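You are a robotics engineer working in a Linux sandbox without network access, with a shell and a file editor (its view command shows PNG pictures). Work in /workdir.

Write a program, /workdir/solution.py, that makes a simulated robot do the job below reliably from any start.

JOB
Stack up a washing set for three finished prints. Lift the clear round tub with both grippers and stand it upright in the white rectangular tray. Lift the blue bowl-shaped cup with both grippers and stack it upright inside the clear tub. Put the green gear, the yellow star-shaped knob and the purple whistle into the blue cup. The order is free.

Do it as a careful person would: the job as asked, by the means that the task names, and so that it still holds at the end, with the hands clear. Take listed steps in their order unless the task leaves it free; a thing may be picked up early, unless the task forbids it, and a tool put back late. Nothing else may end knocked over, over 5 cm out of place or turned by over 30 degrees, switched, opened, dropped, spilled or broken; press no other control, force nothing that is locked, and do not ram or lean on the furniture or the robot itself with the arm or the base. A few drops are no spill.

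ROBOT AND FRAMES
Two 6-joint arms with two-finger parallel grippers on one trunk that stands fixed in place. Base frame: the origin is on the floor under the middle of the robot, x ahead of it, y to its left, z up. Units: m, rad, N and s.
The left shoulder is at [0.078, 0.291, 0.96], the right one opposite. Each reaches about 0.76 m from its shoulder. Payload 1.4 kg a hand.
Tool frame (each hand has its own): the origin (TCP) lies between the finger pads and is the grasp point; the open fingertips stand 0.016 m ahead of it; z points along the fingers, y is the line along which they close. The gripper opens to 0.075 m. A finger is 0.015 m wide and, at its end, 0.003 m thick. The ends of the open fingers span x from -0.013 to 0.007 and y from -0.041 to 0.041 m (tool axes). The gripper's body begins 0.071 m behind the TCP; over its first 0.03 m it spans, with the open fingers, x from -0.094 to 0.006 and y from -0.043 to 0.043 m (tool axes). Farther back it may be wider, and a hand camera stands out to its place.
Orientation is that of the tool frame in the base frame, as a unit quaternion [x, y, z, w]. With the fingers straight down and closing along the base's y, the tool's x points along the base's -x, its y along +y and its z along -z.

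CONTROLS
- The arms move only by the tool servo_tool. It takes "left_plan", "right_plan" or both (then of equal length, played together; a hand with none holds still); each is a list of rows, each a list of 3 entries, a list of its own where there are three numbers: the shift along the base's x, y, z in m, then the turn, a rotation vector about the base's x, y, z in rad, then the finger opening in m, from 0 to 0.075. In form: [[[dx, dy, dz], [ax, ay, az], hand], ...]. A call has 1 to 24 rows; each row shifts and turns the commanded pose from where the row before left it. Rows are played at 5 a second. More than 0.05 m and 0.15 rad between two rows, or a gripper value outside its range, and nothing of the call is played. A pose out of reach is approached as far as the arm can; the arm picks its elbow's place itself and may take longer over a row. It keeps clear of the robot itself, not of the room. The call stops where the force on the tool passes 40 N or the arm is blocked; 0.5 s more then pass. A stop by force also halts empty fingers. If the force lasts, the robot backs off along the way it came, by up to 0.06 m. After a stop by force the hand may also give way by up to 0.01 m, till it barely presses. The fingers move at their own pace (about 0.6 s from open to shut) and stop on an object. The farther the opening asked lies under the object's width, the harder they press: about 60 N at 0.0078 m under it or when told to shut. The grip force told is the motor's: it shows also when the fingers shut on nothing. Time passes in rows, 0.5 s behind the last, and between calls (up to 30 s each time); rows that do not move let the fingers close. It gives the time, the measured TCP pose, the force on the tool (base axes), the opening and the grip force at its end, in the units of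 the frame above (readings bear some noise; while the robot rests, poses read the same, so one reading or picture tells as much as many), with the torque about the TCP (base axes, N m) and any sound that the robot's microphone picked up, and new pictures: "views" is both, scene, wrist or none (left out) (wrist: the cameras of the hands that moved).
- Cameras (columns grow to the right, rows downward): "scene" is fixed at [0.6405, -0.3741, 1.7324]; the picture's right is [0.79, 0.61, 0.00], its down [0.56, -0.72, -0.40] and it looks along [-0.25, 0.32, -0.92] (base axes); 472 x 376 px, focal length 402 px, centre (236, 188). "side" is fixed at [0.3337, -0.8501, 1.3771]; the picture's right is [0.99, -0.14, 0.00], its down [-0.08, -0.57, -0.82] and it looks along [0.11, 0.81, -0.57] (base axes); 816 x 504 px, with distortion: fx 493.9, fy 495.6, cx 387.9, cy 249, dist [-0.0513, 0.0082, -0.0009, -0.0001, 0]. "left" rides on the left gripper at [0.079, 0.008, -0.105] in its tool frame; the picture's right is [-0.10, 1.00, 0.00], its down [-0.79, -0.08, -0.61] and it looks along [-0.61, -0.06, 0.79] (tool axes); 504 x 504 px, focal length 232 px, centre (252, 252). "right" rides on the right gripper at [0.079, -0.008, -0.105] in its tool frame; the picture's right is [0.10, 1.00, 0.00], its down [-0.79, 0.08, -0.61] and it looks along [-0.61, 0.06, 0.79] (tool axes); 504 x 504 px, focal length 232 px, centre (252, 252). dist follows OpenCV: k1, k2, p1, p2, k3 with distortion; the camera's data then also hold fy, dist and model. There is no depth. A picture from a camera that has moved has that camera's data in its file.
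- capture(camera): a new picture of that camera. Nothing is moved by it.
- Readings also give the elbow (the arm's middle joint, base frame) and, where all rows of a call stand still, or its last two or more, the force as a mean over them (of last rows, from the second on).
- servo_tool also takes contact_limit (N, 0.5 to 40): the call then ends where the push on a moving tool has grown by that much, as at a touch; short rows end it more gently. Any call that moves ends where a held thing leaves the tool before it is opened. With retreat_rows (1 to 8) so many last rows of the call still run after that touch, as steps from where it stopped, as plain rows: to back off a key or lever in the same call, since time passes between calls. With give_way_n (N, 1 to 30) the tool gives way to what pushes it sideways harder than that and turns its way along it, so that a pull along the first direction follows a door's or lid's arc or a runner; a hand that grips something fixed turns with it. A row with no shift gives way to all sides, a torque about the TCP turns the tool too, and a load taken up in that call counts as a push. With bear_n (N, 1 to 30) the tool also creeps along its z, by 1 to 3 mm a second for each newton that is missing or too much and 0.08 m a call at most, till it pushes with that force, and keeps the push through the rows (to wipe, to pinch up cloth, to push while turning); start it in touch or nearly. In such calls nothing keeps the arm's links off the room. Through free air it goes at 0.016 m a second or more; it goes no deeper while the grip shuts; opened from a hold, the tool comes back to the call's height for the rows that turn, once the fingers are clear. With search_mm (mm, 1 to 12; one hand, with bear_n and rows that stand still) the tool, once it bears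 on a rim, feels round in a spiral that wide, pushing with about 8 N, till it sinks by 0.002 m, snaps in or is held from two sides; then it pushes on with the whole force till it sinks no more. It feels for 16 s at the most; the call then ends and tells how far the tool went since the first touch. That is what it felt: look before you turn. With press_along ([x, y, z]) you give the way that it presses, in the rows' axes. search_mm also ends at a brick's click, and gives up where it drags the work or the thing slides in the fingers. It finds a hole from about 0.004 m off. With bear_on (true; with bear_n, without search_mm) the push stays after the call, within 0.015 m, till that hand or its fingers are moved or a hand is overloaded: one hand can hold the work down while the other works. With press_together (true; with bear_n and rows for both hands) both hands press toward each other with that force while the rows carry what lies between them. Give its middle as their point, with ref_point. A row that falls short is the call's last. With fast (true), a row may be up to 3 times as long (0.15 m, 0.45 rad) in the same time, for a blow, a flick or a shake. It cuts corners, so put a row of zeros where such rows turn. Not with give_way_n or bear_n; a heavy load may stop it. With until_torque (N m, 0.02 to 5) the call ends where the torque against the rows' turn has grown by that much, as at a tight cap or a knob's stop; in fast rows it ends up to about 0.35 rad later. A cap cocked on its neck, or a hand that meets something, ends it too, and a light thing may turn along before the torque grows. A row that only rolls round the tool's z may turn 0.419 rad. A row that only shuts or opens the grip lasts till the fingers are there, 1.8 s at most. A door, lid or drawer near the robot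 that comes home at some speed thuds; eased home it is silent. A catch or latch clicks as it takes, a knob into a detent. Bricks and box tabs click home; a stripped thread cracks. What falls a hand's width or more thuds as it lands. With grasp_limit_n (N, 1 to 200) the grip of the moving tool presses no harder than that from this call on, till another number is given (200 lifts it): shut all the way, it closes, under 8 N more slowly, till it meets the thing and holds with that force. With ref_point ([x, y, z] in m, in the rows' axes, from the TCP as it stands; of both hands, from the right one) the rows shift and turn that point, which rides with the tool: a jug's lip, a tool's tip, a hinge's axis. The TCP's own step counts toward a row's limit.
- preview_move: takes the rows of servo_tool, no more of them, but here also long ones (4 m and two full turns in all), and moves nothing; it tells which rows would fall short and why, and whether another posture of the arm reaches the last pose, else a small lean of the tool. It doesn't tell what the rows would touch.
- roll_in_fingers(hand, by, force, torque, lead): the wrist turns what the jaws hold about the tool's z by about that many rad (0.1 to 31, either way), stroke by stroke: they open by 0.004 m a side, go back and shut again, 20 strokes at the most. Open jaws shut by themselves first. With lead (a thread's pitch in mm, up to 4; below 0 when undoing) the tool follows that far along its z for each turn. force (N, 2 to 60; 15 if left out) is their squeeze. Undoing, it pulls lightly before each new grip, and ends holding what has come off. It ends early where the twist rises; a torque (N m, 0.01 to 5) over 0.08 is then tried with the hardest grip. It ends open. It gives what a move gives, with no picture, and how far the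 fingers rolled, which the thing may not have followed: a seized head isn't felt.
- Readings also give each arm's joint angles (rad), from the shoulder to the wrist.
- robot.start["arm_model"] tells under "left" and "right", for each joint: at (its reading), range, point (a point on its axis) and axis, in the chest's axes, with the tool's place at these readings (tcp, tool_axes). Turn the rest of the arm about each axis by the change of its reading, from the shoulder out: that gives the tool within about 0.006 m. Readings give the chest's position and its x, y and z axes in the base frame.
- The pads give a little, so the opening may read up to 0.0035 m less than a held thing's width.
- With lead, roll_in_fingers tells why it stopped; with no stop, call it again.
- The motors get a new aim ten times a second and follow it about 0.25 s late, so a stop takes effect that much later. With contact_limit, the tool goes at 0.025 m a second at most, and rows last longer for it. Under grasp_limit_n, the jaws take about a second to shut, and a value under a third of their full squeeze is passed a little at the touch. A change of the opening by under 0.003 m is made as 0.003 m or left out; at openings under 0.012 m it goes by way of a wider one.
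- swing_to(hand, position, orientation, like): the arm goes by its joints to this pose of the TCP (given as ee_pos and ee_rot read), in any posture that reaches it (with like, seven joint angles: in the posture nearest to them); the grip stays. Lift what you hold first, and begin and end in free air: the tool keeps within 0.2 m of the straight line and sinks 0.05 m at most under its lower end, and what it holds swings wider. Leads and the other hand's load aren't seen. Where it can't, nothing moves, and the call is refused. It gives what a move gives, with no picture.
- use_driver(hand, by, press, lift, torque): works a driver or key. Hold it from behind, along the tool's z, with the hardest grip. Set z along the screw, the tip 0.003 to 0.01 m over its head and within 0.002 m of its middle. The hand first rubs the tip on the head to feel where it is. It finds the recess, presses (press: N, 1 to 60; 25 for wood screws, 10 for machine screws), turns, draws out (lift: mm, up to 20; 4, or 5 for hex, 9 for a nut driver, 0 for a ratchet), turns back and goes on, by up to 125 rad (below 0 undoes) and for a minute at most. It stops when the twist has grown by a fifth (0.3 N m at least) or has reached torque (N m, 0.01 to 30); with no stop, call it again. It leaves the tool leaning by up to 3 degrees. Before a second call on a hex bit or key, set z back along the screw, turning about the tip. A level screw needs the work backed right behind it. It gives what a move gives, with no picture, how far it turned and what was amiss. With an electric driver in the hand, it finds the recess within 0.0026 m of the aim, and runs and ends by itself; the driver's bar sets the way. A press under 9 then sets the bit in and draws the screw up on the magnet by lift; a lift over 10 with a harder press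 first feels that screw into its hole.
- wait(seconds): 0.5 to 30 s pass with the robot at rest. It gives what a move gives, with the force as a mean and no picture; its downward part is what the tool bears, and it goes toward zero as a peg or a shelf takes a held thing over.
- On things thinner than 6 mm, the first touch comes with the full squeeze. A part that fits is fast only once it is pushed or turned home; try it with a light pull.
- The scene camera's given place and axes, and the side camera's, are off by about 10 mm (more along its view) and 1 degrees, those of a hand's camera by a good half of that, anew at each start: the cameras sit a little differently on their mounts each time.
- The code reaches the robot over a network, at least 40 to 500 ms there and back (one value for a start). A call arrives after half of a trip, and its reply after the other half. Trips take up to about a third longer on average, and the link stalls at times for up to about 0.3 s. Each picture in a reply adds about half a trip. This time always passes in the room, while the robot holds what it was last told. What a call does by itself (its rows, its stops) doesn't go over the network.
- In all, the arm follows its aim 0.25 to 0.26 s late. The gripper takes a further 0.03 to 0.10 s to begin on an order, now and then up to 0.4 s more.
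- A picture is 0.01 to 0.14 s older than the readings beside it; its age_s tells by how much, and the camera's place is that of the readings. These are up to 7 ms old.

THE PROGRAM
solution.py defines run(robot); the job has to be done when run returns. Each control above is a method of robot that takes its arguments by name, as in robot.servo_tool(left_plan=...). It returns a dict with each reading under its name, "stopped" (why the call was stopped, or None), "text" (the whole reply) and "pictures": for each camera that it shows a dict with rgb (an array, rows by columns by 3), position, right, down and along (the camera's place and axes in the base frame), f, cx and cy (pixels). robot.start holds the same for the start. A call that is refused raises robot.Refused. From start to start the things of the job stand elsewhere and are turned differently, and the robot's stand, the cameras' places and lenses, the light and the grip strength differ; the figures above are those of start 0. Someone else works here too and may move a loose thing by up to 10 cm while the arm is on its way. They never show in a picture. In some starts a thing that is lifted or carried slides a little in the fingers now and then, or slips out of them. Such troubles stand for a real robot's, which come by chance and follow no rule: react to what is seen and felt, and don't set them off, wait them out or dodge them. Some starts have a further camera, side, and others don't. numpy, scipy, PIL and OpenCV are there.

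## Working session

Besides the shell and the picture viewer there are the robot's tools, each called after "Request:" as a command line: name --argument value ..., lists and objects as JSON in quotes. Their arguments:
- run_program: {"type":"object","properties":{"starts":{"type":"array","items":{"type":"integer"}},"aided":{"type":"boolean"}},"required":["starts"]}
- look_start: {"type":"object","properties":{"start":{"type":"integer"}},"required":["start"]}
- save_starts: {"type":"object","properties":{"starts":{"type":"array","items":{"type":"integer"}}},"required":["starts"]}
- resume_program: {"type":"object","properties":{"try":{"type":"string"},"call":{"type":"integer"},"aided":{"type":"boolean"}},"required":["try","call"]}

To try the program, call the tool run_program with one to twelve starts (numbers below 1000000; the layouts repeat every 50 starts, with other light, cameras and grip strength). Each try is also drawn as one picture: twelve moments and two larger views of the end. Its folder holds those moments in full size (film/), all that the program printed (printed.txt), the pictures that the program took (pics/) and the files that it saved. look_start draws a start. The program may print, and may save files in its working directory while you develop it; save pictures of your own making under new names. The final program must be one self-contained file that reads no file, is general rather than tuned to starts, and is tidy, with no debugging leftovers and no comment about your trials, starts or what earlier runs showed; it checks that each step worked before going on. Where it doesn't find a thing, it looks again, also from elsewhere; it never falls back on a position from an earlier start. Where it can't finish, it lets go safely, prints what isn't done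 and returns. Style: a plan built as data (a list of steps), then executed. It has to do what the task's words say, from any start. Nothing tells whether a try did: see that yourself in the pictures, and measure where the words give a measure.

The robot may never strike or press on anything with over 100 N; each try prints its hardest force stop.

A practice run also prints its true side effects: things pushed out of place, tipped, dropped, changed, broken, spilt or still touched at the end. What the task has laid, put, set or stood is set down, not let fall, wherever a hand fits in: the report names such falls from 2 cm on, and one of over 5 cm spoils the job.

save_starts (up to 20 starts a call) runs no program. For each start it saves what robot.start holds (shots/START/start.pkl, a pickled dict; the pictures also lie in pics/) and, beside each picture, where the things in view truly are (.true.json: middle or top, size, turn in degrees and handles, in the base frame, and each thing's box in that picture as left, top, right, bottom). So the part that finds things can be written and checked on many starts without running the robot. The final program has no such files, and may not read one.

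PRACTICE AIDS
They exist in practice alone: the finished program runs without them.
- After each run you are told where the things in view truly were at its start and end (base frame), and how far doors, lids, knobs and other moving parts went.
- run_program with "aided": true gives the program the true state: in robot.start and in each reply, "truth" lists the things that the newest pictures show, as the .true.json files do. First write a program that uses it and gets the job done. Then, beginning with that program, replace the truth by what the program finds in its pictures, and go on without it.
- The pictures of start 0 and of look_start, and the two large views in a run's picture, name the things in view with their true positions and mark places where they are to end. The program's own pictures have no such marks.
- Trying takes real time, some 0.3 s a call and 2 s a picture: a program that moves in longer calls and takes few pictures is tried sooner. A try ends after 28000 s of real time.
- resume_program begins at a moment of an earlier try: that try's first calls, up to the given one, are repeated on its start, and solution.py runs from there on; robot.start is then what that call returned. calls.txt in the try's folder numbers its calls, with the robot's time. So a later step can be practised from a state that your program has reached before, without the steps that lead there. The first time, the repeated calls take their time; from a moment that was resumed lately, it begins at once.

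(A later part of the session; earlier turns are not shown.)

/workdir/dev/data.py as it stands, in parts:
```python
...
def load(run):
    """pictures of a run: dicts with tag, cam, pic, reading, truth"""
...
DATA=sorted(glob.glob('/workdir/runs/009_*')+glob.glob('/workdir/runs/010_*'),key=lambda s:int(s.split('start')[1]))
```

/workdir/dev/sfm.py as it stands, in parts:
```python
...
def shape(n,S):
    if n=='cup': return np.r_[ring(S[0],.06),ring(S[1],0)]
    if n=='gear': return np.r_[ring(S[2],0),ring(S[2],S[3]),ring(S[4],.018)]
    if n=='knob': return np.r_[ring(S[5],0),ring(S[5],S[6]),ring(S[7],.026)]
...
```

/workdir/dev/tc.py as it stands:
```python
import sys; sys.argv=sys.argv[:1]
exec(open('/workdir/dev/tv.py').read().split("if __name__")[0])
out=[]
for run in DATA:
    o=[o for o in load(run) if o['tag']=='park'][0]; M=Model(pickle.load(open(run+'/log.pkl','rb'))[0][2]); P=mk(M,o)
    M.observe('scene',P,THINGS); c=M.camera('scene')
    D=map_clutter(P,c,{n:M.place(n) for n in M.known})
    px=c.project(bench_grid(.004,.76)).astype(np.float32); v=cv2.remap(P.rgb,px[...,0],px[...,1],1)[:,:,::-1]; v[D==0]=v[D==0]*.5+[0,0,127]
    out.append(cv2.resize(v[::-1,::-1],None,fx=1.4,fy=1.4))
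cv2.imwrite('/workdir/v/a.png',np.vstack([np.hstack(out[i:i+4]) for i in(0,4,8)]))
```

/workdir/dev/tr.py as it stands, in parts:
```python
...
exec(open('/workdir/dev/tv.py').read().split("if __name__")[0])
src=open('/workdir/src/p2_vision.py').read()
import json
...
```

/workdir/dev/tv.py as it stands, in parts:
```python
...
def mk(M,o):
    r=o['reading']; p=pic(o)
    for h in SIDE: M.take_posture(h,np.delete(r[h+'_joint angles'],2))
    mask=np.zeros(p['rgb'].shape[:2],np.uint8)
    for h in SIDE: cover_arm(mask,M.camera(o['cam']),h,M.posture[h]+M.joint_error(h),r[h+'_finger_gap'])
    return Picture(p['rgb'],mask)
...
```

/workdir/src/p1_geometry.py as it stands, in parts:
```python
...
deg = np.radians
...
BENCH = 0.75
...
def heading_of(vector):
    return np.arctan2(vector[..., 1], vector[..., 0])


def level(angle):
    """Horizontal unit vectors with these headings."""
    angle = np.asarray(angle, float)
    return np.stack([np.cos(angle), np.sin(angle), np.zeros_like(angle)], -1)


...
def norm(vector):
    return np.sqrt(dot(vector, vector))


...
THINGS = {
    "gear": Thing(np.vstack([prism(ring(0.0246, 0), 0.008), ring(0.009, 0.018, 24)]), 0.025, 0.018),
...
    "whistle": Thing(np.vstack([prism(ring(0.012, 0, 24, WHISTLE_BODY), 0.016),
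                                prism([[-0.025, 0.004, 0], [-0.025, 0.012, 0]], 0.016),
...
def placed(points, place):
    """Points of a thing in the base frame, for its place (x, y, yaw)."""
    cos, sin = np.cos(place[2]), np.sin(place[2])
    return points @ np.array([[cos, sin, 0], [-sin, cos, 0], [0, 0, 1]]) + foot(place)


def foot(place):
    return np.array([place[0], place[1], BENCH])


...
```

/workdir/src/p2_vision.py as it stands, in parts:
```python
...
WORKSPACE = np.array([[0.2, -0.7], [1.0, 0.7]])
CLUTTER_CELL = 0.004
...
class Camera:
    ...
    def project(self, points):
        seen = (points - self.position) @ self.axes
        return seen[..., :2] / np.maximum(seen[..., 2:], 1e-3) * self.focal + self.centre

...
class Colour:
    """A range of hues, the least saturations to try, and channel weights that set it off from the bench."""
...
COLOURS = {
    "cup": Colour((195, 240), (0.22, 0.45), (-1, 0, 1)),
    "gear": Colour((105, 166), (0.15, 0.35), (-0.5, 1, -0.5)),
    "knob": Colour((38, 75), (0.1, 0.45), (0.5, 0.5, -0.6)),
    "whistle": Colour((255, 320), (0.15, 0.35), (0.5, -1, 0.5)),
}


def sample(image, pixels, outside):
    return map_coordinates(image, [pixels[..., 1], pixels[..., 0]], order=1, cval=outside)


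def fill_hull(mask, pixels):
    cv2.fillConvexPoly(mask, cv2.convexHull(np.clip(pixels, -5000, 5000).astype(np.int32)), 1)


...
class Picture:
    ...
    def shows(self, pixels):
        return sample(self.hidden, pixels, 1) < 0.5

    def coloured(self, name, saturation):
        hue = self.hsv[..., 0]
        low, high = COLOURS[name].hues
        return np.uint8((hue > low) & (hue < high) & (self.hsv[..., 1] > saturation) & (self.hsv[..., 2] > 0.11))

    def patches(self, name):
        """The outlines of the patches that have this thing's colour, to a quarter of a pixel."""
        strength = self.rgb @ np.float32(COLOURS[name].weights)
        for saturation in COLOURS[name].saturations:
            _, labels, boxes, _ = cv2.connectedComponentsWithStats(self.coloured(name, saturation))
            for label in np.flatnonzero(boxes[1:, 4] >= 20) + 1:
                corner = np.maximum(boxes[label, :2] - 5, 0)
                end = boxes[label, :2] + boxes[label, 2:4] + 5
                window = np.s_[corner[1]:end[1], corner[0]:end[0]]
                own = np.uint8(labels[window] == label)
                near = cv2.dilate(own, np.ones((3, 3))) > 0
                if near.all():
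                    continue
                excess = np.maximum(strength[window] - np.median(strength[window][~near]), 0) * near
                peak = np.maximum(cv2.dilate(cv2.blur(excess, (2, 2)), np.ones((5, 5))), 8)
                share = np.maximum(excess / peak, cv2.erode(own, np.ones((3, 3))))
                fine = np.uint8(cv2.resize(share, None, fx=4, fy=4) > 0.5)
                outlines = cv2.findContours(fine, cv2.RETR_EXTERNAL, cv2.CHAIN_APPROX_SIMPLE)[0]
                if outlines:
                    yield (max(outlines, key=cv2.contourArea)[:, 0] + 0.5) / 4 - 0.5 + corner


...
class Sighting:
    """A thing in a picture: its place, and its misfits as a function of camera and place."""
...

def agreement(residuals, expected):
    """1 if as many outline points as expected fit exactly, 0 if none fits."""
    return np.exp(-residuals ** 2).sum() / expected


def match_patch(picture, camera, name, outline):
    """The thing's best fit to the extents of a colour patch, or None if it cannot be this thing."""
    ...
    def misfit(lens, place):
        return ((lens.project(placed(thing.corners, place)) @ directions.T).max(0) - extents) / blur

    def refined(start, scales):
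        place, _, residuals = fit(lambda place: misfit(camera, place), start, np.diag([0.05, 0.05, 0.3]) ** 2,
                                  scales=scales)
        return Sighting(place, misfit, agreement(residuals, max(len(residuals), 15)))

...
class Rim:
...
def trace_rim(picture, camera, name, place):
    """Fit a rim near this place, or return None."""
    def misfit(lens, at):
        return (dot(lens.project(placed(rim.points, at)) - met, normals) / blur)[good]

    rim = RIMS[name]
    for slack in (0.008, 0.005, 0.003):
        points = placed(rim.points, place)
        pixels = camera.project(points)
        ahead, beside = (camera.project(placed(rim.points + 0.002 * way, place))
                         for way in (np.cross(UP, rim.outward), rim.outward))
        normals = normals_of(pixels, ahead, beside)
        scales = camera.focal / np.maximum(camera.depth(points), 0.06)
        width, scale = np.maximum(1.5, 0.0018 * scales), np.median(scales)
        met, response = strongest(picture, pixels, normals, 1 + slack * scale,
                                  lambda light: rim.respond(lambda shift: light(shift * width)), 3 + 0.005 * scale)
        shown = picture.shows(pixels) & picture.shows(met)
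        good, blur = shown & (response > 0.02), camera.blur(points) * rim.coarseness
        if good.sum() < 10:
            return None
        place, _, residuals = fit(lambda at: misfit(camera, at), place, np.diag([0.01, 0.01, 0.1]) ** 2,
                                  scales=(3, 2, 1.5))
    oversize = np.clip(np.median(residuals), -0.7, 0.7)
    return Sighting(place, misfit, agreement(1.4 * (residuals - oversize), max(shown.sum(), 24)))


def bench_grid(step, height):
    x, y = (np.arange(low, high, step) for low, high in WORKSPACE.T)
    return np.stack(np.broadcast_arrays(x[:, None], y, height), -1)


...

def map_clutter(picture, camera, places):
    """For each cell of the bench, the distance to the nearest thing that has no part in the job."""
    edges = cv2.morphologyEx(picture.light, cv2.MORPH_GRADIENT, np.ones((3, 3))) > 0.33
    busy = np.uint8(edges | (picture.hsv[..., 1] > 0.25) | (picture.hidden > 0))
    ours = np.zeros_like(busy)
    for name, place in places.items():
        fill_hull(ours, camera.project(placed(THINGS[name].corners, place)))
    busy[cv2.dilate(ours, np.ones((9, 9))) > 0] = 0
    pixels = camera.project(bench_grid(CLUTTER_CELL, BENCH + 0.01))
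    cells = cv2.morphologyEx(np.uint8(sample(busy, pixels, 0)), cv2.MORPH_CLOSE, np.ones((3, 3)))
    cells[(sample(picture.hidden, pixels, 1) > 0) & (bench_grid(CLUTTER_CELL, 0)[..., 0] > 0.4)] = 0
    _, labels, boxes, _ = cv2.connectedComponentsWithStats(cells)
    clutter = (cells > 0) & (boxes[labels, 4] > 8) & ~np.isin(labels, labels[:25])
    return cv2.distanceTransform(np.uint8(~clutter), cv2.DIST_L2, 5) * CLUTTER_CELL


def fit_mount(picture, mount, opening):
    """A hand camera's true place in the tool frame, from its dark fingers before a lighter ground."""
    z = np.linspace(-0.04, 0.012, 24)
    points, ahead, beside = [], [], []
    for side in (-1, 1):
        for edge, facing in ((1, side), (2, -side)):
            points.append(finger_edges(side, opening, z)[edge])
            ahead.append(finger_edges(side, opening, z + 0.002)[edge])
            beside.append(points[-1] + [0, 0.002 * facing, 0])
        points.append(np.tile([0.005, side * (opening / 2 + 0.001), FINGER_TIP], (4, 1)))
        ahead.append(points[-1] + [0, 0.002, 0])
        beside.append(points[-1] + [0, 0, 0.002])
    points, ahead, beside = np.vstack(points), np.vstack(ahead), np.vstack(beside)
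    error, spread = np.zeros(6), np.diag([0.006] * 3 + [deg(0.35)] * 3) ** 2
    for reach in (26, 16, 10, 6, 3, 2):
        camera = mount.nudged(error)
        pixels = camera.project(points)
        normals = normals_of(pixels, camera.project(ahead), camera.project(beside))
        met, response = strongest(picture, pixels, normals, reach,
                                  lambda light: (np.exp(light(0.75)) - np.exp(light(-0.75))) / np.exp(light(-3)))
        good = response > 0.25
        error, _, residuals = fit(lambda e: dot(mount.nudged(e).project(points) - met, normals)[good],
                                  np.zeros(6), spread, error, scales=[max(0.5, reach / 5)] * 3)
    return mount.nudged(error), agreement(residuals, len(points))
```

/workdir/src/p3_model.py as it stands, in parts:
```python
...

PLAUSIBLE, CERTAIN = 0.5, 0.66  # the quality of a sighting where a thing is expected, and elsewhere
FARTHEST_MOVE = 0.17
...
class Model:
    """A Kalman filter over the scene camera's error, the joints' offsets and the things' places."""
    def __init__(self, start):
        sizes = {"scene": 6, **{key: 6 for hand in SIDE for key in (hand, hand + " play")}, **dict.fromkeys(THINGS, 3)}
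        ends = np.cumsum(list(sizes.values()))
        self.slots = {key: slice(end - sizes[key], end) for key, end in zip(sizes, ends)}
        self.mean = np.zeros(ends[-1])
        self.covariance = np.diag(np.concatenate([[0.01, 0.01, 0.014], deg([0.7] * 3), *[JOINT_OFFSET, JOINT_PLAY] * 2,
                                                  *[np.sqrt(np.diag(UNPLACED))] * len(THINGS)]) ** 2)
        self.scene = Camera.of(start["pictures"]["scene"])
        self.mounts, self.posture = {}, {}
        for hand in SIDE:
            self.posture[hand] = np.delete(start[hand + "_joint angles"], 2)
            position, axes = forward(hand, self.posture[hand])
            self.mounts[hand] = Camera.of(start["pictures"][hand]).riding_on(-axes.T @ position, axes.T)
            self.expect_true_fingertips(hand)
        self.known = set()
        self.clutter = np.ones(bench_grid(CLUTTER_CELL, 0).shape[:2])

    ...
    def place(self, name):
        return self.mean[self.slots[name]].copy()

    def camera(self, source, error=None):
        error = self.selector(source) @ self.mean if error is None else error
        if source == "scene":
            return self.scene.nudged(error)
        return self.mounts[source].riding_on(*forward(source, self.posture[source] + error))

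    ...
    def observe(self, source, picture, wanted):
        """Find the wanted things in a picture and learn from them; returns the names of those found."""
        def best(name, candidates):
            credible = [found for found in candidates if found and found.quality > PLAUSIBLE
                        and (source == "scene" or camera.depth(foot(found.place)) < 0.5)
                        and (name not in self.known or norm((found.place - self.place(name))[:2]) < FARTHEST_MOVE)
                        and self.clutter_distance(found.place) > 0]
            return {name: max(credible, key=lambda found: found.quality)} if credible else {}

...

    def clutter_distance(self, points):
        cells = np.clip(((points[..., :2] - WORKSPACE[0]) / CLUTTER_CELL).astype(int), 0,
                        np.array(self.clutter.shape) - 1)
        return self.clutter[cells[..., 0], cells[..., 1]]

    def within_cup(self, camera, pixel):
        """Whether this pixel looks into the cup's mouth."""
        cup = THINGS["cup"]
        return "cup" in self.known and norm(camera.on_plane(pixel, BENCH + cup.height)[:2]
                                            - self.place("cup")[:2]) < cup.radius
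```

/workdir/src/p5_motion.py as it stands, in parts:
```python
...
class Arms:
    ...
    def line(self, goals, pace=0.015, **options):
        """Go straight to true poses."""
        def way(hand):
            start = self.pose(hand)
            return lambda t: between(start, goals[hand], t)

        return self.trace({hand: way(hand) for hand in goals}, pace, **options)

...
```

```bash
cd /workdir && cat src/p1_geometry.py; cat dev/tk.py; ls runs shots/0 shots/0/pics; cat shots/0/pics/*scene*.true.json | head -80
```

```text
"""Stack a washing set: three prints into the cup, the cup into the tub, the tub into the tray.

The cameras and the arms' joint readings are calibrated against each other while the robot works.
The cup and the tub are lifted by their rims with both grippers. What only one arm can reach is
first slid nearer on the bench; the tray is slid back to its place afterwards.
"""
import itertools
from dataclasses import dataclass, replace

import cv2
import numpy as np
from scipy.ndimage import map_coordinates
from scipy.spatial.transform import Rotation

# ---------------------------------------------------------------- geometry

deg = np.radians
UP = np.array([0.0, 0.0, 1.0])
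BENCH = 0.75
SIDE = {"left": 1, "right": -1}
OTHER = {"left": "right", "right": "left"}

UPPER_ARM, FOREARM, WRIST_LINK, FOREARM_BEND = 0.264, 0.25224, 0.074, 0.2402
WRIST_TO_TCP = np.array([0.044, 0.0, 0.1663])
JOINT_MIN = np.array([-2.583, -1.536, 0.035, -1.536, 0.035, -2.059])
JOINT_MAX = np.array([3.019, 2.059, 3.054, 1.536, 3.107, 2.059])
FULL_GAP = 0.075

# A finger's outline along the tool's z: its thickness at the front edge, and its back edge.
FINGER_FRONT, FINGER_TIP = 0.006, 0.016
FINGER_THICKNESS = ([-0.054, -0.048, -0.040, -0.028, -0.016, -0.008, 0.0, 0.008, 0.015],
                    [0.0244, 0.0223, 0.019, 0.014, 0.0088, 0.0065, 0.0053, 0.0038, 0.0026])
FINGER_BACK = ([-0.06, -0.04, -0.025, -0.01, 0.0, 0.008, 0.015],
               [-0.065, -0.0446, -0.0333, -0.0243, -0.0176, -0.0106, -0.0042])
TIP_CORNER = np.array([FINGER_FRONT, 0.0, FINGER_TIP])
HAND_CAMERA = np.array([0.085, 0.0, -0.11])


def turn(vector):
    """Rotation matrices of rotation vectors (..., 3)."""
    vector = np.asarray(vector, float)
    matrices = Rotation.from_rotvec(vector.reshape(-1, 3)).as_matrix()
    return matrices.reshape(vector.shape[:-1] + (3, 3))


def about(axis, angle):
    """Rotation matrices about the base axis with this index."""
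    return turn(np.asarray(angle, float)[..., None] * np.eye(3)[axis])


def turn_between(start, end):
    return Rotation.from_matrix(end @ np.swapaxes(start, -1, -2)).as_rotvec()


def between(start, end, t):
    """The poses at these fractions of the straight way from one pose to another."""
    return start[0] + t[:, None] * (end[0] - start[0]), turn(t[:, None] * turn_between(start[1], end[1])) @ start[1]


def heading_of(vector):
    return np.arctan2(vector[..., 1], vector[..., 0])


def level(angle):
    """Horizontal unit vectors with these headings."""
    angle = np.asarray(angle, float)
    return np.stack([np.cos(angle), np.sin(angle), np.zeros_like(angle)], -1)


def wrap(angle, period=2 * np.pi):
    return (angle + period / 2) % period - period / 2


def dot(a, b):
    return (a * b).sum(-1)


def norm(vector):
    return np.sqrt(dot(vector, vector))


def attitude(heading, tilt, lean=0.0):
    """Tool axes: fingers down, tilted forward along the heading, then leant about the heading."""
    return about(2, heading) @ about(0, lean) @ about(1, -np.asarray(tilt)) @ np.diag([-1.0, 1.0, -1.0])


def shoulder(hand):
    return np.array([0.06, 0.3 * SIDE[hand], 0.96])


def arm_chain(hand, q):
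    """TCP, tool axes, the centres of shoulder, elbow and both wrist joints, and joint 5's axis."""
    side = SIDE[hand]
    q = np.moveaxis(np.asarray(q, float), -1, 0)
    out = level(-side * q[0])

    def link(angle):
        return np.sin(angle)[..., None] * out + np.cos(angle)[..., None] * UP

    pitch = q[1] + q[2] + q[3]
    root = shoulder(hand) + 0.02 * out
    elbow = root + UPPER_ARM * link(q[1])
    fourth = elbow + FOREARM * link(q[1] + q[2] - FOREARM_BEND)
    wrist = fourth + WRIST_LINK * link(pitch)
    axes = about(2, -side * q[0]) @ about(1, pitch) @ about(0, side * (np.pi / 2 - q[4])) @ about(2, -side * q[5])
    return wrist + axes @ WRIST_TO_TCP, axes, (root, elbow, fourth, wrist), link(pitch - np.pi / 2)


def forward(hand, q):
    return arm_chain(hand, q)[:2]


def inverse(hand, position, axes):
    """Joint angles for tool poses, and how much stretch the arm has left there (m)."""
    side = SIDE[hand]
    to_wrist = position - axes @ WRIST_TO_TCP - shoulder(hand)
    azimuth = heading_of(to_wrist)
    out = level(azimuth)
    along, tool_x = axes[..., 2], axes[..., 0]
    pitch = np.arctan2(dot(along, out), along[..., 2]) % (2 * np.pi)
    sin, cos = np.sin(pitch)[..., None], np.cos(pitch)[..., None]
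    link, fifth = sin * out + cos * UP, sin * UP - cos * out
    q5 = np.pi / 2 + side * np.arctan2(dot(np.cross(link, along), fifth), dot(link, along))
    q6 = -side * np.arctan2(dot(np.cross(-fifth, tool_x), along), dot(-fifth, tool_x))
    span = to_wrist - 0.02 * out - WRIST_LINK * link
    length = norm(span)
    bend = np.arccos(np.clip((length ** 2 - UPPER_ARM ** 2 - FOREARM ** 2) / (2 * UPPER_ARM * FOREARM), -1, 1))
    q2 = (np.arctan2(dot(span, out), span[..., 2])
          - np.arctan2(FOREARM * np.sin(bend), UPPER_ARM + FOREARM * np.cos(bend)))
    q3 = bend + FOREARM_BEND
    return np.stack([-side * azimuth, q2, q3, pitch - q2 - q3, q5, q6], -1), UPPER_ARM + FOREARM - length


def ring(radius, height, count=48, centre=(0.0, 0.0)):
    return radius * level(np.arange(count) * 2 * np.pi / count) + [centre[0], centre[1], height]


def prism(outline, height):
    outline = np.asarray(outline, float)
    return np.vstack([outline, outline + height * UP])


@dataclass(frozen=True)
class Thing:
    """A thing standing on the bench: the corners of its shape about its foot, and its bounds."""
    corners: np.ndarray
    radius: float
    height: float
    period: float = 1e-6  # the turn after which it looks the same

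    @property
    def yaws(self):
        return np.arange(0, self.period, deg(20))


def knob_outline():
    angles = np.arange(72) * np.pi / 36
    return (0.0202 + 0.0018 * np.cos(6 * angles))[:, None] * level(angles)


TRAY_HALF = np.array([0.12, 0.08])
WHISTLE_BODY = np.array([0.013, 0.0, 0.0])
THINGS = {
    "gear": Thing(np.vstack([prism(ring(0.0246, 0), 0.008), ring(0.009, 0.018, 24)]), 0.025, 0.018),
    "knob": Thing(np.vstack([prism(knob_outline(), 0.011), ring(0.008, 0.026, 24)]), 0.022, 0.026, deg(60)),
    "whistle": Thing(np.vstack([prism(ring(0.012, 0, 24, WHISTLE_BODY), 0.016),
                                prism([[-0.025, 0.004, 0], [-0.025, 0.012, 0]], 0.016),
                                ring(0.004, 0.009, 12, (0.027, 0.0))]), 0.028, 0.016, deg(360)),
    "cup": Thing(np.vstack([ring(0.042, 0.06), ring(0.0348, 0)]), 0.042, 0.06),
    "tub": Thing(np.vstack([ring(0.06, 0.09), ring(0.056, 0)]), 0.06, 0.09),
    "tray": Thing(prism([[x * TRAY_HALF[0], y * TRAY_HALF[1], 0] for x in (-1, 1) for y in (-1, 1)], 0.04),
                  0.144, 0.04, deg(180)),
}
PRINTS = ("gear", "whistle", "knob")


def placed(points, place):
    """Points of a thing in the base frame, for its place (x, y, yaw)."""
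    cos, sin = np.cos(place[2]), np.sin(place[2])
    return points @ np.array([[cos, sin, 0], [-sin, cos, 0], [0, 0, 1]]) + foot(place)


def foot(place):
    return np.array([place[0], place[1], BENCH])


def finger_edges(side, opening, z):
    """Points at these depths on a finger's inner front, outer front and inner back edge."""
    inner, front = np.full(len(z), side * opening / 2), np.full(len(z), FINGER_FRONT)
    return (np.c_[front, inner, z], np.c_[front, inner + side * np.interp(z, *FINGER_THICKNESS), z],
            np.c_[np.interp(z, *FINGER_BACK), inner, z])


def gripper_parts(opening):
    """Points on the two fingers and on the gripper's body, in the tool frame."""
    fingers = [np.vstack(finger_edges(side, opening, np.linspace(-0.06, FINGER_TIP, 20))) for side in (-1, 1)]
    half = max(0.043, opening / 2 + 0.026)
    body = itertools.product(np.linspace(-0.094, 0.006, 5), np.linspace(-half, half, 5), (-0.071, -0.1))
    return fingers + [np.array(list(body))]


def loss(residuals):
    """What the robust fit below minimises."""
    return 1.5 ** 2 * np.log1p((residuals / 1.5) ** 2).sum()


def fit(misfit, mean, covariance, start=None, scales=(8, 4, 2, 1.5, 1.5)):
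    """Robust least squares with a Gaussian prior: the estimate, its covariance and its misfits."""
    prior = np.linalg.inv(covariance)
    estimate = np.array(mean if start is None else start, float)
    for scale in scales:
        residuals = misfit(estimate)
        slopes = np.array([misfit(estimate + step) - residuals for step in 1e-5 * np.eye(len(estimate))]) / 1e-5
        weighted = slopes / (1 + (residuals / scale) ** 2)
        information = prior + weighted @ slopes.T
        estimate -= np.linalg.solve(information, weighted @ residuals + prior @ (estimate - mean))
    return estimate, np.linalg.inv(information), misfit(estimate)


import sys; sys.argv=sys.argv[:1]
exec(open('/workdir/dev/tv.py').read().split("if __name__")[0])
OFF=[];TE=[]
for run in DATA:
    L=load(run); log=pickle.load(open(run+'/log.pkl','rb')); M=Model(log[0][2]); done=set(); E={h:[] for h in SIDE}
    up=M.update
    def update(src,s):
        s={n:f for n,f in s.items() if n in o['truth'] and norm(f.place[:2]-o['truth'][n]['centre'][:2])<.05}
        for n in s:
            sl=M.slots[n]; M.relocate(n,np.r_[o['truth'][n]['centre'][:2],s[n].place[2]]); M.covariance[sl,sl]=np.diag([.0005,.0005,.3])**2; M.known.add(n)
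        if s: M.mean,M.covariance,_=M.weigh(src,s)
        return set(s)
    M.update=update
    for o in L:
        if o['tag']=='start': continue
        P=mk(M,o); c=o['cam']
        if o['tag']=='fingers':
            if c not in done: M.mounts[c],q=fit_mount(P,M.mounts[c],o['reading'][c+'_finger_gap']); done.add(c)
            continue
        seen=M.observe(c,P,THINGS)
        if c!='scene' and len(seen)>=2:
            q=M.posture[c]; E[c].append(np.r_[(forward(c,q+M.joint_error(c))[0]-forward(c,q)[0])*1000,np.degrees(M.mean[M.slots[c+' play']])])
    for h in SIDE:
        e=np.array(E[h]); OFF.append(np.degrees(M.mean[M.slots[h]])); TE.append(e)
        print(run[-7:],h[0],OFF[-1],'tcp',e[:,:3].mean(0),'sd',e[:,:3].std(0))
    print('   scene',M.mean[:3]*1000,np.degrees(M.mean[3:6]))
np.set_printoptions(precision=2)
print(np.mean(OFF,0),np.std(OFF,0)); T=np.vstack(TE); print(T.mean(0),T.std(0))
for nm,(p,th) in dict(home=([.3,.14,1.0],0),work=([.5,.1,.8],30),near=([.4,.2,.85],10),mid=([.45,.15,.9],20)).items():
    E=[]
    for k,of in enumerate(OFF):
        h=list(SIDE)[k%2]; P=np.array(p)*[1,SIDE[h],1]; q=inverse(h,P,attitude(heading_of(P-shoulder(h)),deg(th)))[0]
        E.append((forward(h,q+deg(of))[0]-forward(h,q)[0])*1000*[1,SIDE[h],1])
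    print(nm,np.mean(E,0),np.std(E,0))
runs:
002_start0
003_start0
003_start2
004_start1
005_start1
006_start1
007_start0
008_start1
008_start8
008_start9
009_start0
009_start3
010_start1
010_start12
010_start13
010_start17
010_start2
010_start4
010_start5
010_start6
010_start7
010_start9

shots/0:
pics
start.pkl

shots/0/pics:
000_left.json
000_left.png
000_left.true.json
000_right.json
000_right.png
000_right.true.json
000_scene.json
000_scene.png
000_scene.true.json
000_side.json
000_side.png
000_side.true.json
{"time_s": 0.0, "things": [{"name": "wash tub", "centre": [0.542, 0.003, 0.795], "size": [0.12, 0.117, 0.09], "yaw": -92.0, "tilt": 0, "foot_top_z": [0.75, 0.84], "box": [273, 172, 324, 228]}, {"name": "done output tray", "top": [0.535, -0.38, 0.753], "size": [0.23, 0.15], "yaw": -1.0}, {"name": "weighing cup", "centre": [0.573, 0.177, 0.78], "size": [0.084, 0.082, 0.06], "yaw": -165.0, "tilt": 0, "foot_top_z": [0.75, 0.81], "box": [327, 142, 362, 178]}, {"name": "wash tub", "top": [0.542, 0.003, 0.752], "size": [0.08, 0.08], "yaw": -92.0}, {"name": "printed gear", "centre": [0.437, 0.086, 0.759], "size": [0.05, 0.05, 0.018], "yaw": 88.0, "tilt": 0, "foot_top_z": [0.75, 0.768], "box": [270, 153, 289, 171]}, {"name": "printed knob", "centre": [0.462, -0.137, 0.763], "size": [0.041, 0.041, 0.026], "yaw": -32.0, "tilt": 0, "foot_top_z": [0.75, 0.776], "box": [228, 221, 245, 238]}, {"name": "printed whistle", "centre": [0.458, 0.194, 0.758], "size": [0.05, 0.024, 0.016], "yaw": -35.0, "tilt": 0, "foot_top_z": [0.75, 0.766], "box": [305, 128, 315, 148]}, {"name": "output tray", "centre": [0.535, -0.38, 0.77], "size": [0.24, 0.16, 0.04], "yaw": -1.0, "tilt": 0, "foot_top_z": [0.75, 0.79], "box": [132, 267, 260, 376]}, {"name": "desiccant pod", "centre": [0.671, -0.205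, 0.781], "size": [0.048, 0.024, 0.062], "yaw": 80.0, "tilt": 0, "foot_top_z": [0.75, 0.812], "box": [279, 289, 304, 315]}, {"name": "ball bearing", "centre": [0.662, -0.065, 0.753], "size": [0.022, 0.022, 0.007], "yaw": 0.0, "tilt": 0, "foot_top_z": [0.75, 0.757], "box": [314, 251, 324, 260]}, {"name": "ball bearing", "centre": [0.666, -0.015, 0.753], "size": [0.022, 0.022, 0.007], "yaw": 0.0, "tilt": 0, "foot_top_z": [0.75, 0.757], "box": [327, 236, 336, 245]}]}
```

View /workdir/start0/pics/000_side.png

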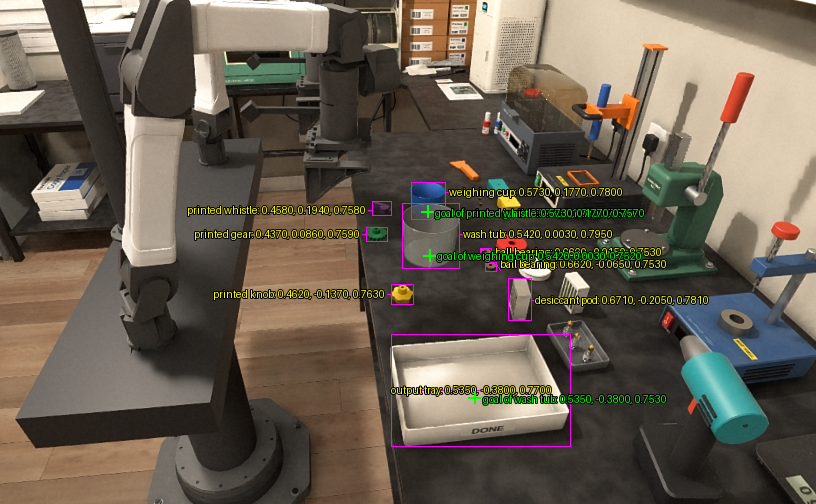

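```bash
cd /workdir && cat tab.py; python3 tab.py; cat runs/010_start7/calls.txt | head -20; ls runs/010_start7
```

```text
import json,glob,pickle,sys,os
import numpy as np
main=['output tray','wash tub','weighing cup','printed gear','printed knob','printed whistle']
for s in sorted(int(x) for x in os.listdir('shots')):
    if len(sys.argv)>1 and s<int(sys.argv[1]): continue
    th={}
    for f in glob.glob(f'shots/{s}/pics/*.true.json'):
        for t in json.load(open(f))['things']:
            if 'centre' in t: th[t['name']]=t
    d=pickle.load(open(f'shots/{s}/start.pkl','rb'))
    print(s, 'side' in d['pictures'], ' '.join(f"{k.split()[-1]}({th[k]['centre'][0]:.3f},{th[k]['centre'][1]:.3f},{th[k].get('yaw')})" if k in th else k+':None' for k in main), [k for k in th if k not in main], set(str(th[k].get('size')) for k in main if k in th)-{'[0.12, 0.117, 0.09]','[0.084, 0.082, 0.06]','[0.05, 0.05, 0.018]','[0.041, 0.041, 0.026]','[0.05, 0.024, 0.016]','[0.24, 0.16, 0.04]'}, th['wash tub']['foot_top_z'])
0 True tray(0.535,-0.380,-1.0) tub(0.542,0.003,-92.0) cup(0.573,0.177,-165.0) gear(0.437,0.086,88.0) knob(0.462,-0.137,-32.0) whistle(0.458,0.194,-35.0) ['desiccant pod', 'ball bearing'] set() [0.75, 0.84]
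1 True output tray:None tub(0.730,0.003,-102.0) cup(0.800,0.173,-86.0) gear(0.705,0.237,54.0) knob(0.607,-0.002,-123.0) whistle(0.566,0.100,146.0) [] set() [0.75, 0.84]
2 True tray(0.547,-0.234,105.0) tub(0.697,0.006,-176.0) cup(0.664,0.175,169.0) gear(0.526,0.063,62.0) knob(0.501,-0.010,108.0) whistle(0.559,0.197,-124.0) [] set() [0.75, 0.84]
3 True tray(0.358,-0.088,160.0) tub(0.607,-0.041,-45.0) cup(0.652,0.135,52.0) gear(0.505,0.125,176.0) knob(0.542,0.033,-40.0) whistle(0.585,0.258,-109.0) ['hot air gun trigger', 'hot air gun', 'stringy tower', 'stringy rocket', 'spool scale tare button', 'hotend nozzle', 'nozzle cleaner plunger'] set() [0.75, 0.84]
4 True tray(0.511,-0.430,-167.0) tub(0.600,-0.076,0.0) cup(0.616,0.064,19.0) gear(0.488,0.007,96.0) knob(0.500,-0.068,-96.0) whistle(0.454,0.171,-162.0) [] set() [0.75, 0.84]
5 True tray(0.608,-0.357,36.0) tub(0.687,-0.021,99.0) cup(0.651,0.153,90.0) gear(0.485,-0.038,55.0) knob(0.485,-0.132,27.0) whistle(0.546,0.097,-130.0) [] set() [0.75, 0.84]
6 True output tray:None tub(0.702,0.058,-3.0) cup(0.654,0.337,0.0) gear(0.458,0.109,28.0) knob(0.569,0.012,-148.0) whistle(0.471,0.185,82.0) [] set() [0.75, 0.84]
7 True tray(0.563,-0.325,4.0) tub(0.662,-0.120,176.0) cup(0.649,0.233,98.0) gear(0.500,-0.046,-154.0) knob(0.557,-0.174,-72.0) whistle(0.470,0.146,-45.0) [] set() [0.75, 0.84]
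8 True output tray:None tub(0.703,-0.005,-178.0) cup(0.709,0.120,-106.0) gear(0.577,0.115,66.0) knob(0.542,0.039,-63.0) whistle(0.497,0.234,-143.0) [] set() [0.75, 0.84]
9 True output tray:None tub(0.650,-0.072,0.0) cup(0.642,0.134,62.0) gear(0.497,0.015,-139.0) knob(0.477,-0.160,18.0) whistle(0.484,0.192,-174.0) [] set() [0.75, 0.84]
10 True tray(0.582,-0.300,-47.0) tub(0.684,-0.064,-159.0) cup(0.716,0.074,171.0) gear(0.476,-0.026,-176.0) knob(0.469,-0.117,134.0) whistle(0.563,0.109,96.0) [] set() [0.75, 0.84]
11 True tray(0.514,-0.267,75.0) tub(0.640,0.000,0.0) cup(0.660,0.140,-66.0) gear(0.489,0.061,160.0) knob(0.500,-0.043,135.0) whistle(0.527,0.153,98.0) [] set() [0.75, 0.84]
12 True tray(0.528,-0.392,127.0) tub(0.604,-0.121,106.0) cup(0.593,0.121,-30.0) gear(0.427,0.101,-50.0) knob(0.424,-0.169,-50.0) whistle(0.569,0.011,-36.0) [] set() [0.75, 0.84]
13 True tray(0.507,-0.357,-24.0) tub(0.543,-0.112,-170.0) cup(0.560,0.241,-79.0) gear(0.482,0.018,-167.0) knob(0.421,-0.148,-140.0) whistle(0.564,0.062,-6.0) [] set() [0.75, 0.84]
14 True tray(0.556,-0.249,-179.0) tub(0.623,-0.070,-90.0) cup(0.551,0.208,124.0) gear(0.528,0.103,-138.0) knob(0.480,0.032,-169.0) whistle(0.627,0.098,-13.0) [] set() [0.75, 0.84]
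15 True tray(0.559,-0.227,8.0) tub(0.705,-0.028,177.0) cup(0.640,0.226,103.0) gear(0.493,0.002,49.0) knob(0.553,-0.086,120.0) whistle(0.511,0.080,154.0) [] set() [0.75, 0.84]
16 True tray(0.593,-0.263,168.0) tub(0.642,0.029,-178.0) cup(0.610,0.344,-92.0) gear(0.545,0.135,-96.0) knob(0.531,-0.073,-171.0) whistle(0.528,0.239,-148.0) [] set() [0.75, 0.84]
17 True tray(0.563,-0.255,-23.0) tub(0.659,0.066,-85.0) cup(0.530,0.337,165.0) gear(0.492,0.175,56.0) knob(0.522,-0.049,16.0) whistle(0.638,0.217,58.0) [] set() [0.75, 0.84]
18 True tray(0.512,-0.292,40.0) tub(0.663,-0.011,-2.0) cup(0.662,0.166,145.0) gear(0.450,0.114,176.0) knob(0.428,-0.039,-117.0) whistle(0.615,0.268,103.0) [] set() [0.75, 0.84]
19 True output tray:None tub(0.609,-0.112,-4.0) cup(0.618,0.126,97.0) gear(0.497,-0.096,-77.0) knob(0.462,-0.209,47.0) whistle(0.536,0.009,-112.0) [] set() [0.75, 0.84]
1 3.8 s servo_tool
2 5.4 s servo_tool
3 5.9 s capture
4 6.6 s capture
5 8.7 s servo_tool
6 9.2 s capture
7 9.9 s capture
8 12.5 s servo_tool
9 14.2 s servo_tool
10 14.6 s capture
11 15.3 s capture
12 17.3 s servo_tool
13 17.7 s capture
14 18.5 s capture
15 23.6 s servo_tool
16 24.2 s capture
17 27.8 s servo_tool
18 28.3 s capture
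19 31.4 s servo_tool
20 31.9 s capture
calls.txt
film
film.png
log.pkl
pics
printed.txt
solution.py
```

```bash
cd /workdir && time python3 dev/tv.py; python3 dev/tc.py
```

```text
_start0 3s lge3 lwh4 lcu3 ltu3 lkn4 rkn4 rtu3 rtr4 miss [('cup', 109)] moved []
_start1 2s lge7 lwh8 lkn7 rkn6 rtr6 miss [('park', {'knob'})] moved []
_start2 2s lge4 lwh2 lcu2 ltu2 lkn3 rkn2 rtr7 miss [] moved []
_start3 2s lge8 lwh7 lcu6 ltu8 lkn9 rkn8 rtu7 rtr6 miss [] moved []
_start4 3s lge4 lwh2 lcu4 lkn4 rkn2 rtu1 rcu2 rtr3 miss [('park', {'knob'}), ('tub', 64), ('park', {'knob'})] moved []
_start5 2s lge2 lwh5 lcu5 ltu6 lkn5 rkn4 rtu4 rtr2 miss [('park', {'knob'})] moved []
_start6 2s lge3 lwh4 lcu2 ltu4 lkn7 rkn4 rtr3 miss [('park', {'knob'})] moved []
_start7 2s lge4 lwh3 lcu7 lkn5 rkn6 rtr10 miss [('tub', 88)] moved [('tub', 90), ('tray', 96)]
_start9 2s lge3 lwh2 lcu2 lkn4 rkn2 rtu2 rtr5 miss [('tub', 59)] moved []
start12 2s lge3 lwh2 lcu4 lkn2 rkn2 rtu6 rcu5 rtr7 miss [('tub', 62)] moved [('tub', 93)]
start13 2s lge2 lwh2 lcu1 lkn4 rkn1 rtu2 rtr2 miss [('tub', 62)] moved []
start17 2s lge3 lwh4 lcu3 lkn3 rkn7 rtr5 miss [('tub', 67), ('tub', 101)] moved []
real	0m27.324s
user	0m27.460s
sys	0m0.703s
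[ WARN:0@4.234] global loadsave.cpp:1063 imwrite_ Unsupported depth image for selected encoder is fallbacked to CV_8U.
```

View /workdir/v/a.png

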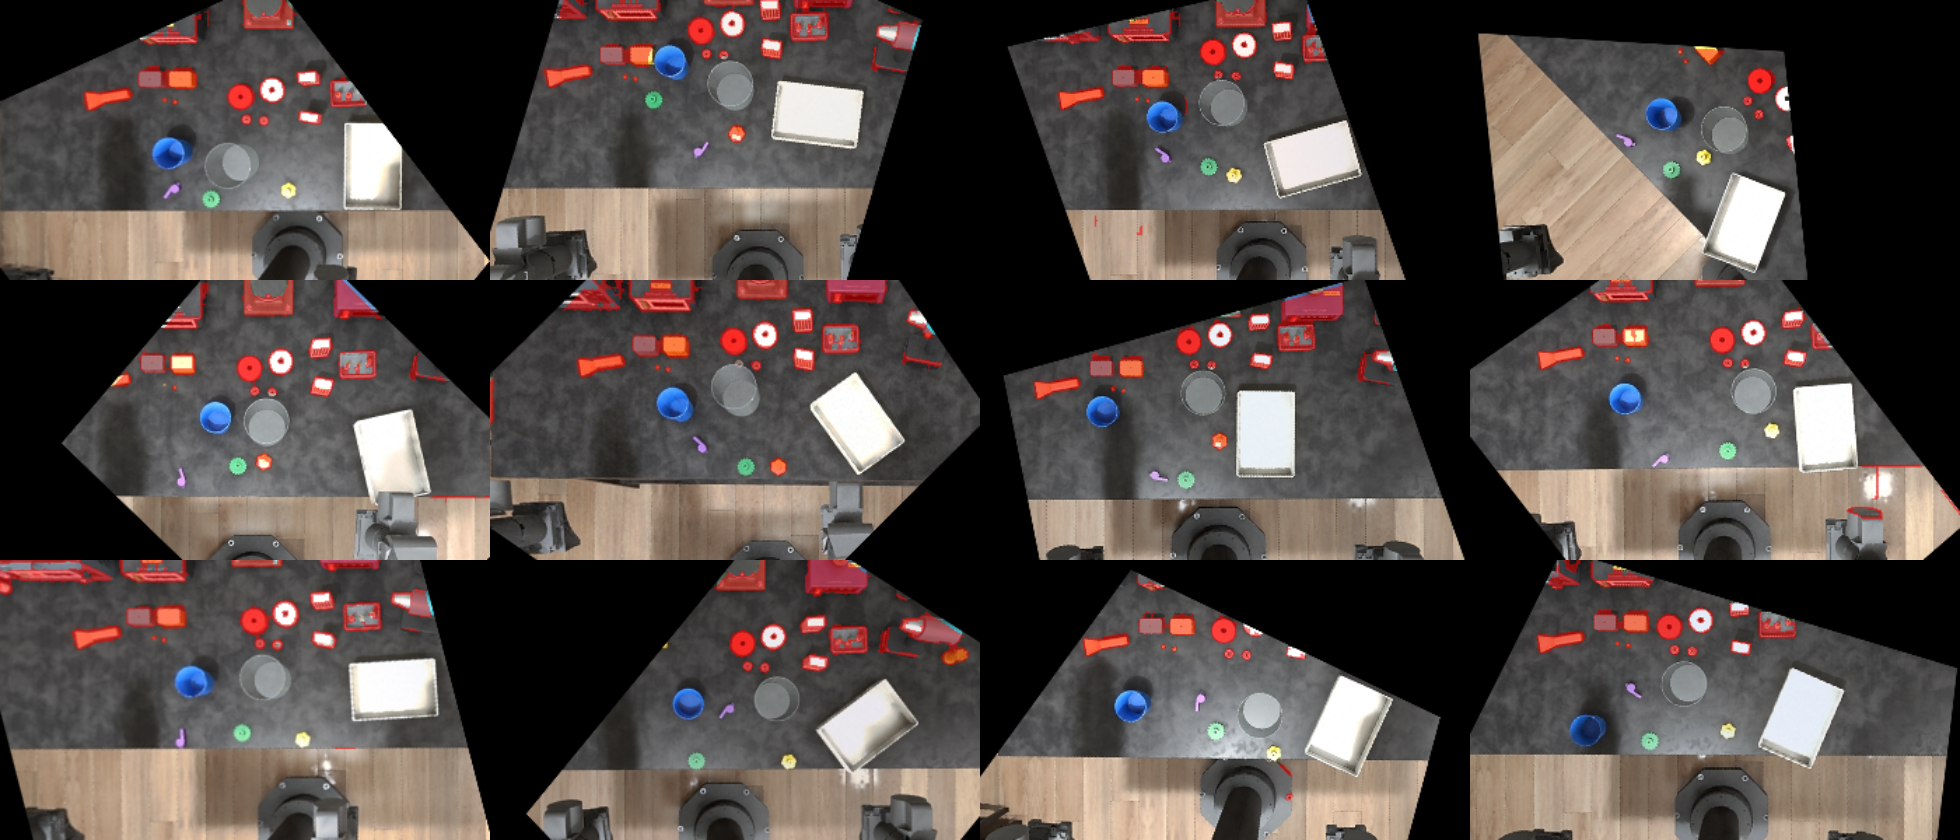

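```bash
cd /workdir && cat > dev/tw.py <<'EOF'
import sys; sys.argv=sys.argv[:1]
exec(open('/workdir/dev/tv.py').read().split("if __name__")[0])
import json
S=[]
for run in DATA:
    for o in [o for o in load(run) if o['tag']=='park']:
        M=Model(pickle.load(open(run+'/log.pkl','rb'))[0][2]); S.append((mk(M,o),M.camera('scene'),o['truth']))
for n,ws in dict(knob=[(.5,.5,-.6),(.5,.5,-.3),(.5,.5,0),(.4,.4,.2)],gear=[(-.5,1,-.5),(-.3,1,-.2),(0,1,0)],whistle=[(.5,-1,.5),(.5,-.5,.7),(.5,0,.5)]).items():
  for w in ws:
    COLOURS[n]=replace(COLOURS[n],weights=w); T=[];F=[];Mn=[];T2=[];F2=[]
    for P,c,tr in S:
        t=[(0,0,0)];f_=[(0,0)]
        for ol in P.patches(n):
            f=match_patch(P,c,n,ol)
            if f:
                r=f.misfit(c,f.place); q2=agreement(r-np.clip(np.median(r),-.5,.5),max(len(r),15))
                if norm(f.place[:2]-tr[n]['centre'][:2])<.045: t.append((f.quality,r.mean(),q2))
                else: f_.append((f.quality,q2))
        T.append(max(t)[0]);Mn.append(max(t)[1]);F.append(max(f_)[0]);T2.append(max(x[2] for x in t));F2.append(max(x[1] for x in f_))
    print(n,w,'true',np.sort(T)[[0,1,2,12]]*100,'false',np.sort(F)[-3:]*100,'mean',np.mean(Mn).round(2),'| true',np.sort(T2)[[0,1,2,12]]*100,'false',np.sort(F2)[-3:]*100)
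EOF
python3 dev/tw.py
```

```text
knob (0.5, 0.5, -0.6) true [45.8 53.8 59.7 77.4] false [55.5 59.1 59.2] mean -0.38 | true [77.6 83.4 83.5 92.6] false [56.  58.9 60.4]
knob (0.5, 0.5, -0.3) true [45.8 53.8 59.7 77.4] false [56.6 57.6 60. ] mean -0.37 | true [77.6 83.5 83.6 93.3] false [56.7 57.5 60.9]
knob (0.5, 0.5, 0) true [45.8 53.8 59.7 77.4] false [56.5 57.6 60. ] mean -0.37 | true [77.6 83.5 83.6 93.3] false [56.5 57.5 60.9]
knob (0.4, 0.4, 0.2) true [45.8 53.8 59.7 77.4] false [56.6 57.6 59.3] mean -0.37 | true [77.6 83.5 84.5 93.3] false [56.6 57.5 60.2]
gear (-0.5, 1, -0.5) true [88.9 90.4 90.7 95.1] false [17.5 22.1 23.1] mean 0.11 | true [95.9 96.2 96.6 97.6] false [22.2 28.6 34.2]
gear (-0.3, 1, -0.2) true [94.  94.3 94.3 96.9] false [ 7.  20.  22.5] mean 0.05 | true [95.9 96.  96.3 97.7] false [ 7.  19.9 22.6]
gear (0, 1, 0) true [94.6 94.6 94.7 96.8] false [12.6 20.2 28.1] mean 0.03 | true [96.2 96.3 96.3 97.4] false [15.3 20.1 31.6]
whistle (0.5, -1, 0.5) true [73.  75.  88.8 93. ] false [0 0 0] mean 0.06 | true [91.2 91.5 91.5 95.7] false [0 0 0]
whistle (0.5, -0.5, 0.7) true [70.  71.  84.9 91.6] false [0 0 0] mean 0.18 | true [85.7 86.7 91.6 96. ] false [0 0 0]
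whistle (0.5, 0, 0.5) true [71.2 71.3 84.6 91.7] false [0 0 0] mean 0.18 | true [85.7 86.6 90.9 96. ] false [0 0 0]
```

```bash
cd /workdir && python3 - <<'EOF'
import re
p='src/p2_vision.py'; s=open(p).read()
s=s.replace('''def agreement(residuals, expected):
    """1 if as many outline points as expected fit exactly, 0 if none fits."""
    return np.exp(-residuals ** 2).sum() / expected
''','''def agreement(residuals, expected, oversize=0.0):
    """1 if as many outline points as expected fit exactly, but for a common oversize; 0 if none fits."""
    return np.exp(-(residuals - np.clip(np.median(residuals), -oversize, oversize)) ** 2).sum() / expected
''')
s=s.replace("agreement(residuals, max(len(residuals), 15)))","agreement(residuals, max(len(residuals), 15), 0.5))")
s=s.replace('''    oversize = np.clip(np.median(residuals), -0.7, 0.7)
    return Sighting(place, misfit, agreement(1.4 * (residuals - oversize), max(shown.sum(), 24)))''','''    return Sighting(place, misfit, agreement(1.4 * residuals, max(shown.sum(), 24), 1.0))''')
a=s.index('def map_clutter'); b=s.index('def fit_mount')
s=s[:a]+'''@dataclass(frozen=True)
class Bench:
    """The bench's front edge, and for each cell the distance to the nearest thing that has no part in the job."""
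    inward: np.ndarray
    edge: float
    clutter: np.ndarray

    def from_edge(self, points):
        return points @ self.inward - self.edge

    def from_clutter(self, points):
        cells = np.clip(((points[..., :2] - WORKSPACE[0]) / CLUTTER_CELL).astype(int), 0,
                        np.array(self.clutter.shape) - 1)
        return self.clutter[cells[..., 0], cells[..., 1]]


def find_edge(picture, camera, places):
    """The line that best parts the wooden floor from the bench, a little before the nearest thing."""
    cells = bench_grid(CLUTTER_CELL, BENCH)
    cells = cells[picture.shows(camera.project(cells))]
    floor = sample(picture.within(FLOOR_HUES, 0.12), camera.project(cells), 0) - 0.4
    lines = []
    for inward in level(deg(np.arange(-70, 71))):
        nearest = min(foot(place) @ inward for place in places.values())
        rows = np.clip((cells @ inward - nearest + 0.15) / 0.002, 0, 75).astype(int)
        votes = np.cumsum(np.bincount(rows, floor, 76))[:75]
        lines.append((votes.max(), inward, nearest - 0.148 + 0.002 * votes.argmax()))
    votes, inward, edge = max(lines, key=lambda line: line[0])
    return (inward, edge) if votes > 50 else (level(0.0), min(place[0] for place in places.values()))


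def map_bench(picture, camera, places):
    inward, edge = find_edge(picture, camera, places)
    busy = np.uint8((cv2.morphologyEx(picture.light, cv2.MORPH_GRADIENT, np.ones((3, 3))) > 0.33)
                    | (picture.hsv[..., 1] > 0.25))
    ours = np.zeros_like(busy)
    for name, place in places.items():
        fill_hull(ours, camera.project(placed(THINGS[name].corners, place)))
    busy[(cv2.dilate(ours, np.ones((9, 9))) > 0) | (cv2.dilate(picture.hidden, np.ones((9, 9))) > 0)] = 0
    grid = bench_grid(CLUTTER_CELL, BENCH + 0.01)
    cells = np.uint8(sample(busy, camera.project(grid), 0) * (grid @ inward > edge + 0.02))
    _, labels, boxes, _ = cv2.connectedComponentsWithStats(cv2.morphologyEx(cells, cv2.MORPH_CLOSE, np.ones((3, 3))))
    clear = (labels == 0) | (boxes[labels, 4] <= 8)
    return Bench(inward, edge, np.minimum(cv2.distanceTransform(np.uint8(clear), cv2.DIST_L2, 5) * CLUTTER_CELL, 1))


'''+s[b:]
s=s.replace('''    def coloured(self, name, saturation):
        hue = self.hsv[..., 0]
        low, high = COLOURS[name].hues
        return np.uint8((hue > low) & (hue < high) & (self.hsv[..., 1] > saturation) & (self.hsv[..., 2] > 0.11))
''','''    def within(self, hues, saturation):
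        hue = self.hsv[..., 0]
        return np.uint8((hue > hues[0]) & (hue < hues[1]) & (self.hsv[..., 1] > saturation) & (self.hsv[..., 2] > 0.11))
''').replace("self.coloured(name, saturation)","self.within(COLOURS[name].hues, saturation)")
s=s.replace('''    "whistle": Colour((255, 320), (0.15, 0.35), (0.5, -1, 0.5)),
}
''','''    "whistle": Colour((255, 320), (0.15, 0.35), (0.5, -1, 0.5)),
}
FLOOR_HUES = (10, 50)
''').replace("(-0.5, 1, -0.5))","(-0.3, 1, -0.2))")
open(p,'w').write(s)
p='src/p3_model.py'; s=open(p).read()
s=s.replace("0.5, 0.66","0.5, 0.68")
s=s.replace("self.clutter = np.ones(bench_grid(CLUTTER_CELL, 0).shape[:2])","self.bench = Bench(level(0.0), WORKSPACE[0, 0], np.ones((1, 1)))")
s=s.replace("self.clutter_distance(found.place)","self.bench.from_clutter(found.place)")
a=s.index('    def clutter_distance'); b=s.index('    def within_cup')
s=s[:a]+s[b:]
open(p,'w').write(s)
EOF
cat > dev/tc.py <<'EOF'
import sys; sys.argv=sys.argv[:1]
exec(open('/workdir/dev/tv.py').read().split("if __name__")[0])
out=[];LAY={}
for run in DATA:
    o=[o for o in load(run) if o['tag']=='park'][0]; M=Model(pickle.load(open(run+'/log.pkl','rb'))[0][2]); P=mk(M,o)
    M.observe('scene',P,THINGS); c=M.camera('scene'); pl={n:M.place(n) for n in M.known}
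    B=map_bench(P,c,pl); G=bench_grid(.004,.75); print(run[-7:],len(pl),np.degrees(heading_of(B.inward)).round(),B.edge.round(3))
    LAY[int(run.split('start')[1])]=(pl,(B.inward,B.edge,B.clutter))
    px=c.project(G).astype(np.float32); v=cv2.remap(P.rgb,px[...,0],px[...,1],1)[:,:,::-1]; v[B.clutter==0]=v[B.clutter==0]*.5+[0,0,127]
    v[abs(B.from_edge(G))<.002]=[0,255,0]
    out.append(cv2.resize(v[::-1,::-1],None,fx=1.2,fy=1.2))
pickle.dump(LAY,open('/workdir/dev/lay.pkl','wb'))
cv2.imwrite('/workdir/v/a.png',np.vstack([np.hstack(out[i:i+4]) for i in(0,4,8)]).astype(np.uint8))
EOF
python3 dev/tc.py
```

```text
_start0 6 0.0 0.394
_start1 6 0.0 0.46
_start2 6 0.0 0.397
_start3 6 -46.0 0.201
_start4 5 0.0 0.377
_start5 6 -2.0 0.425
_start6 6 0.0 0.368
_start7 6 1.0 0.462
_start9 6 0.0 0.461
start12 6 0.0 0.401
start13 6 -1.0 0.43
start17 6 0.0 0.441
```

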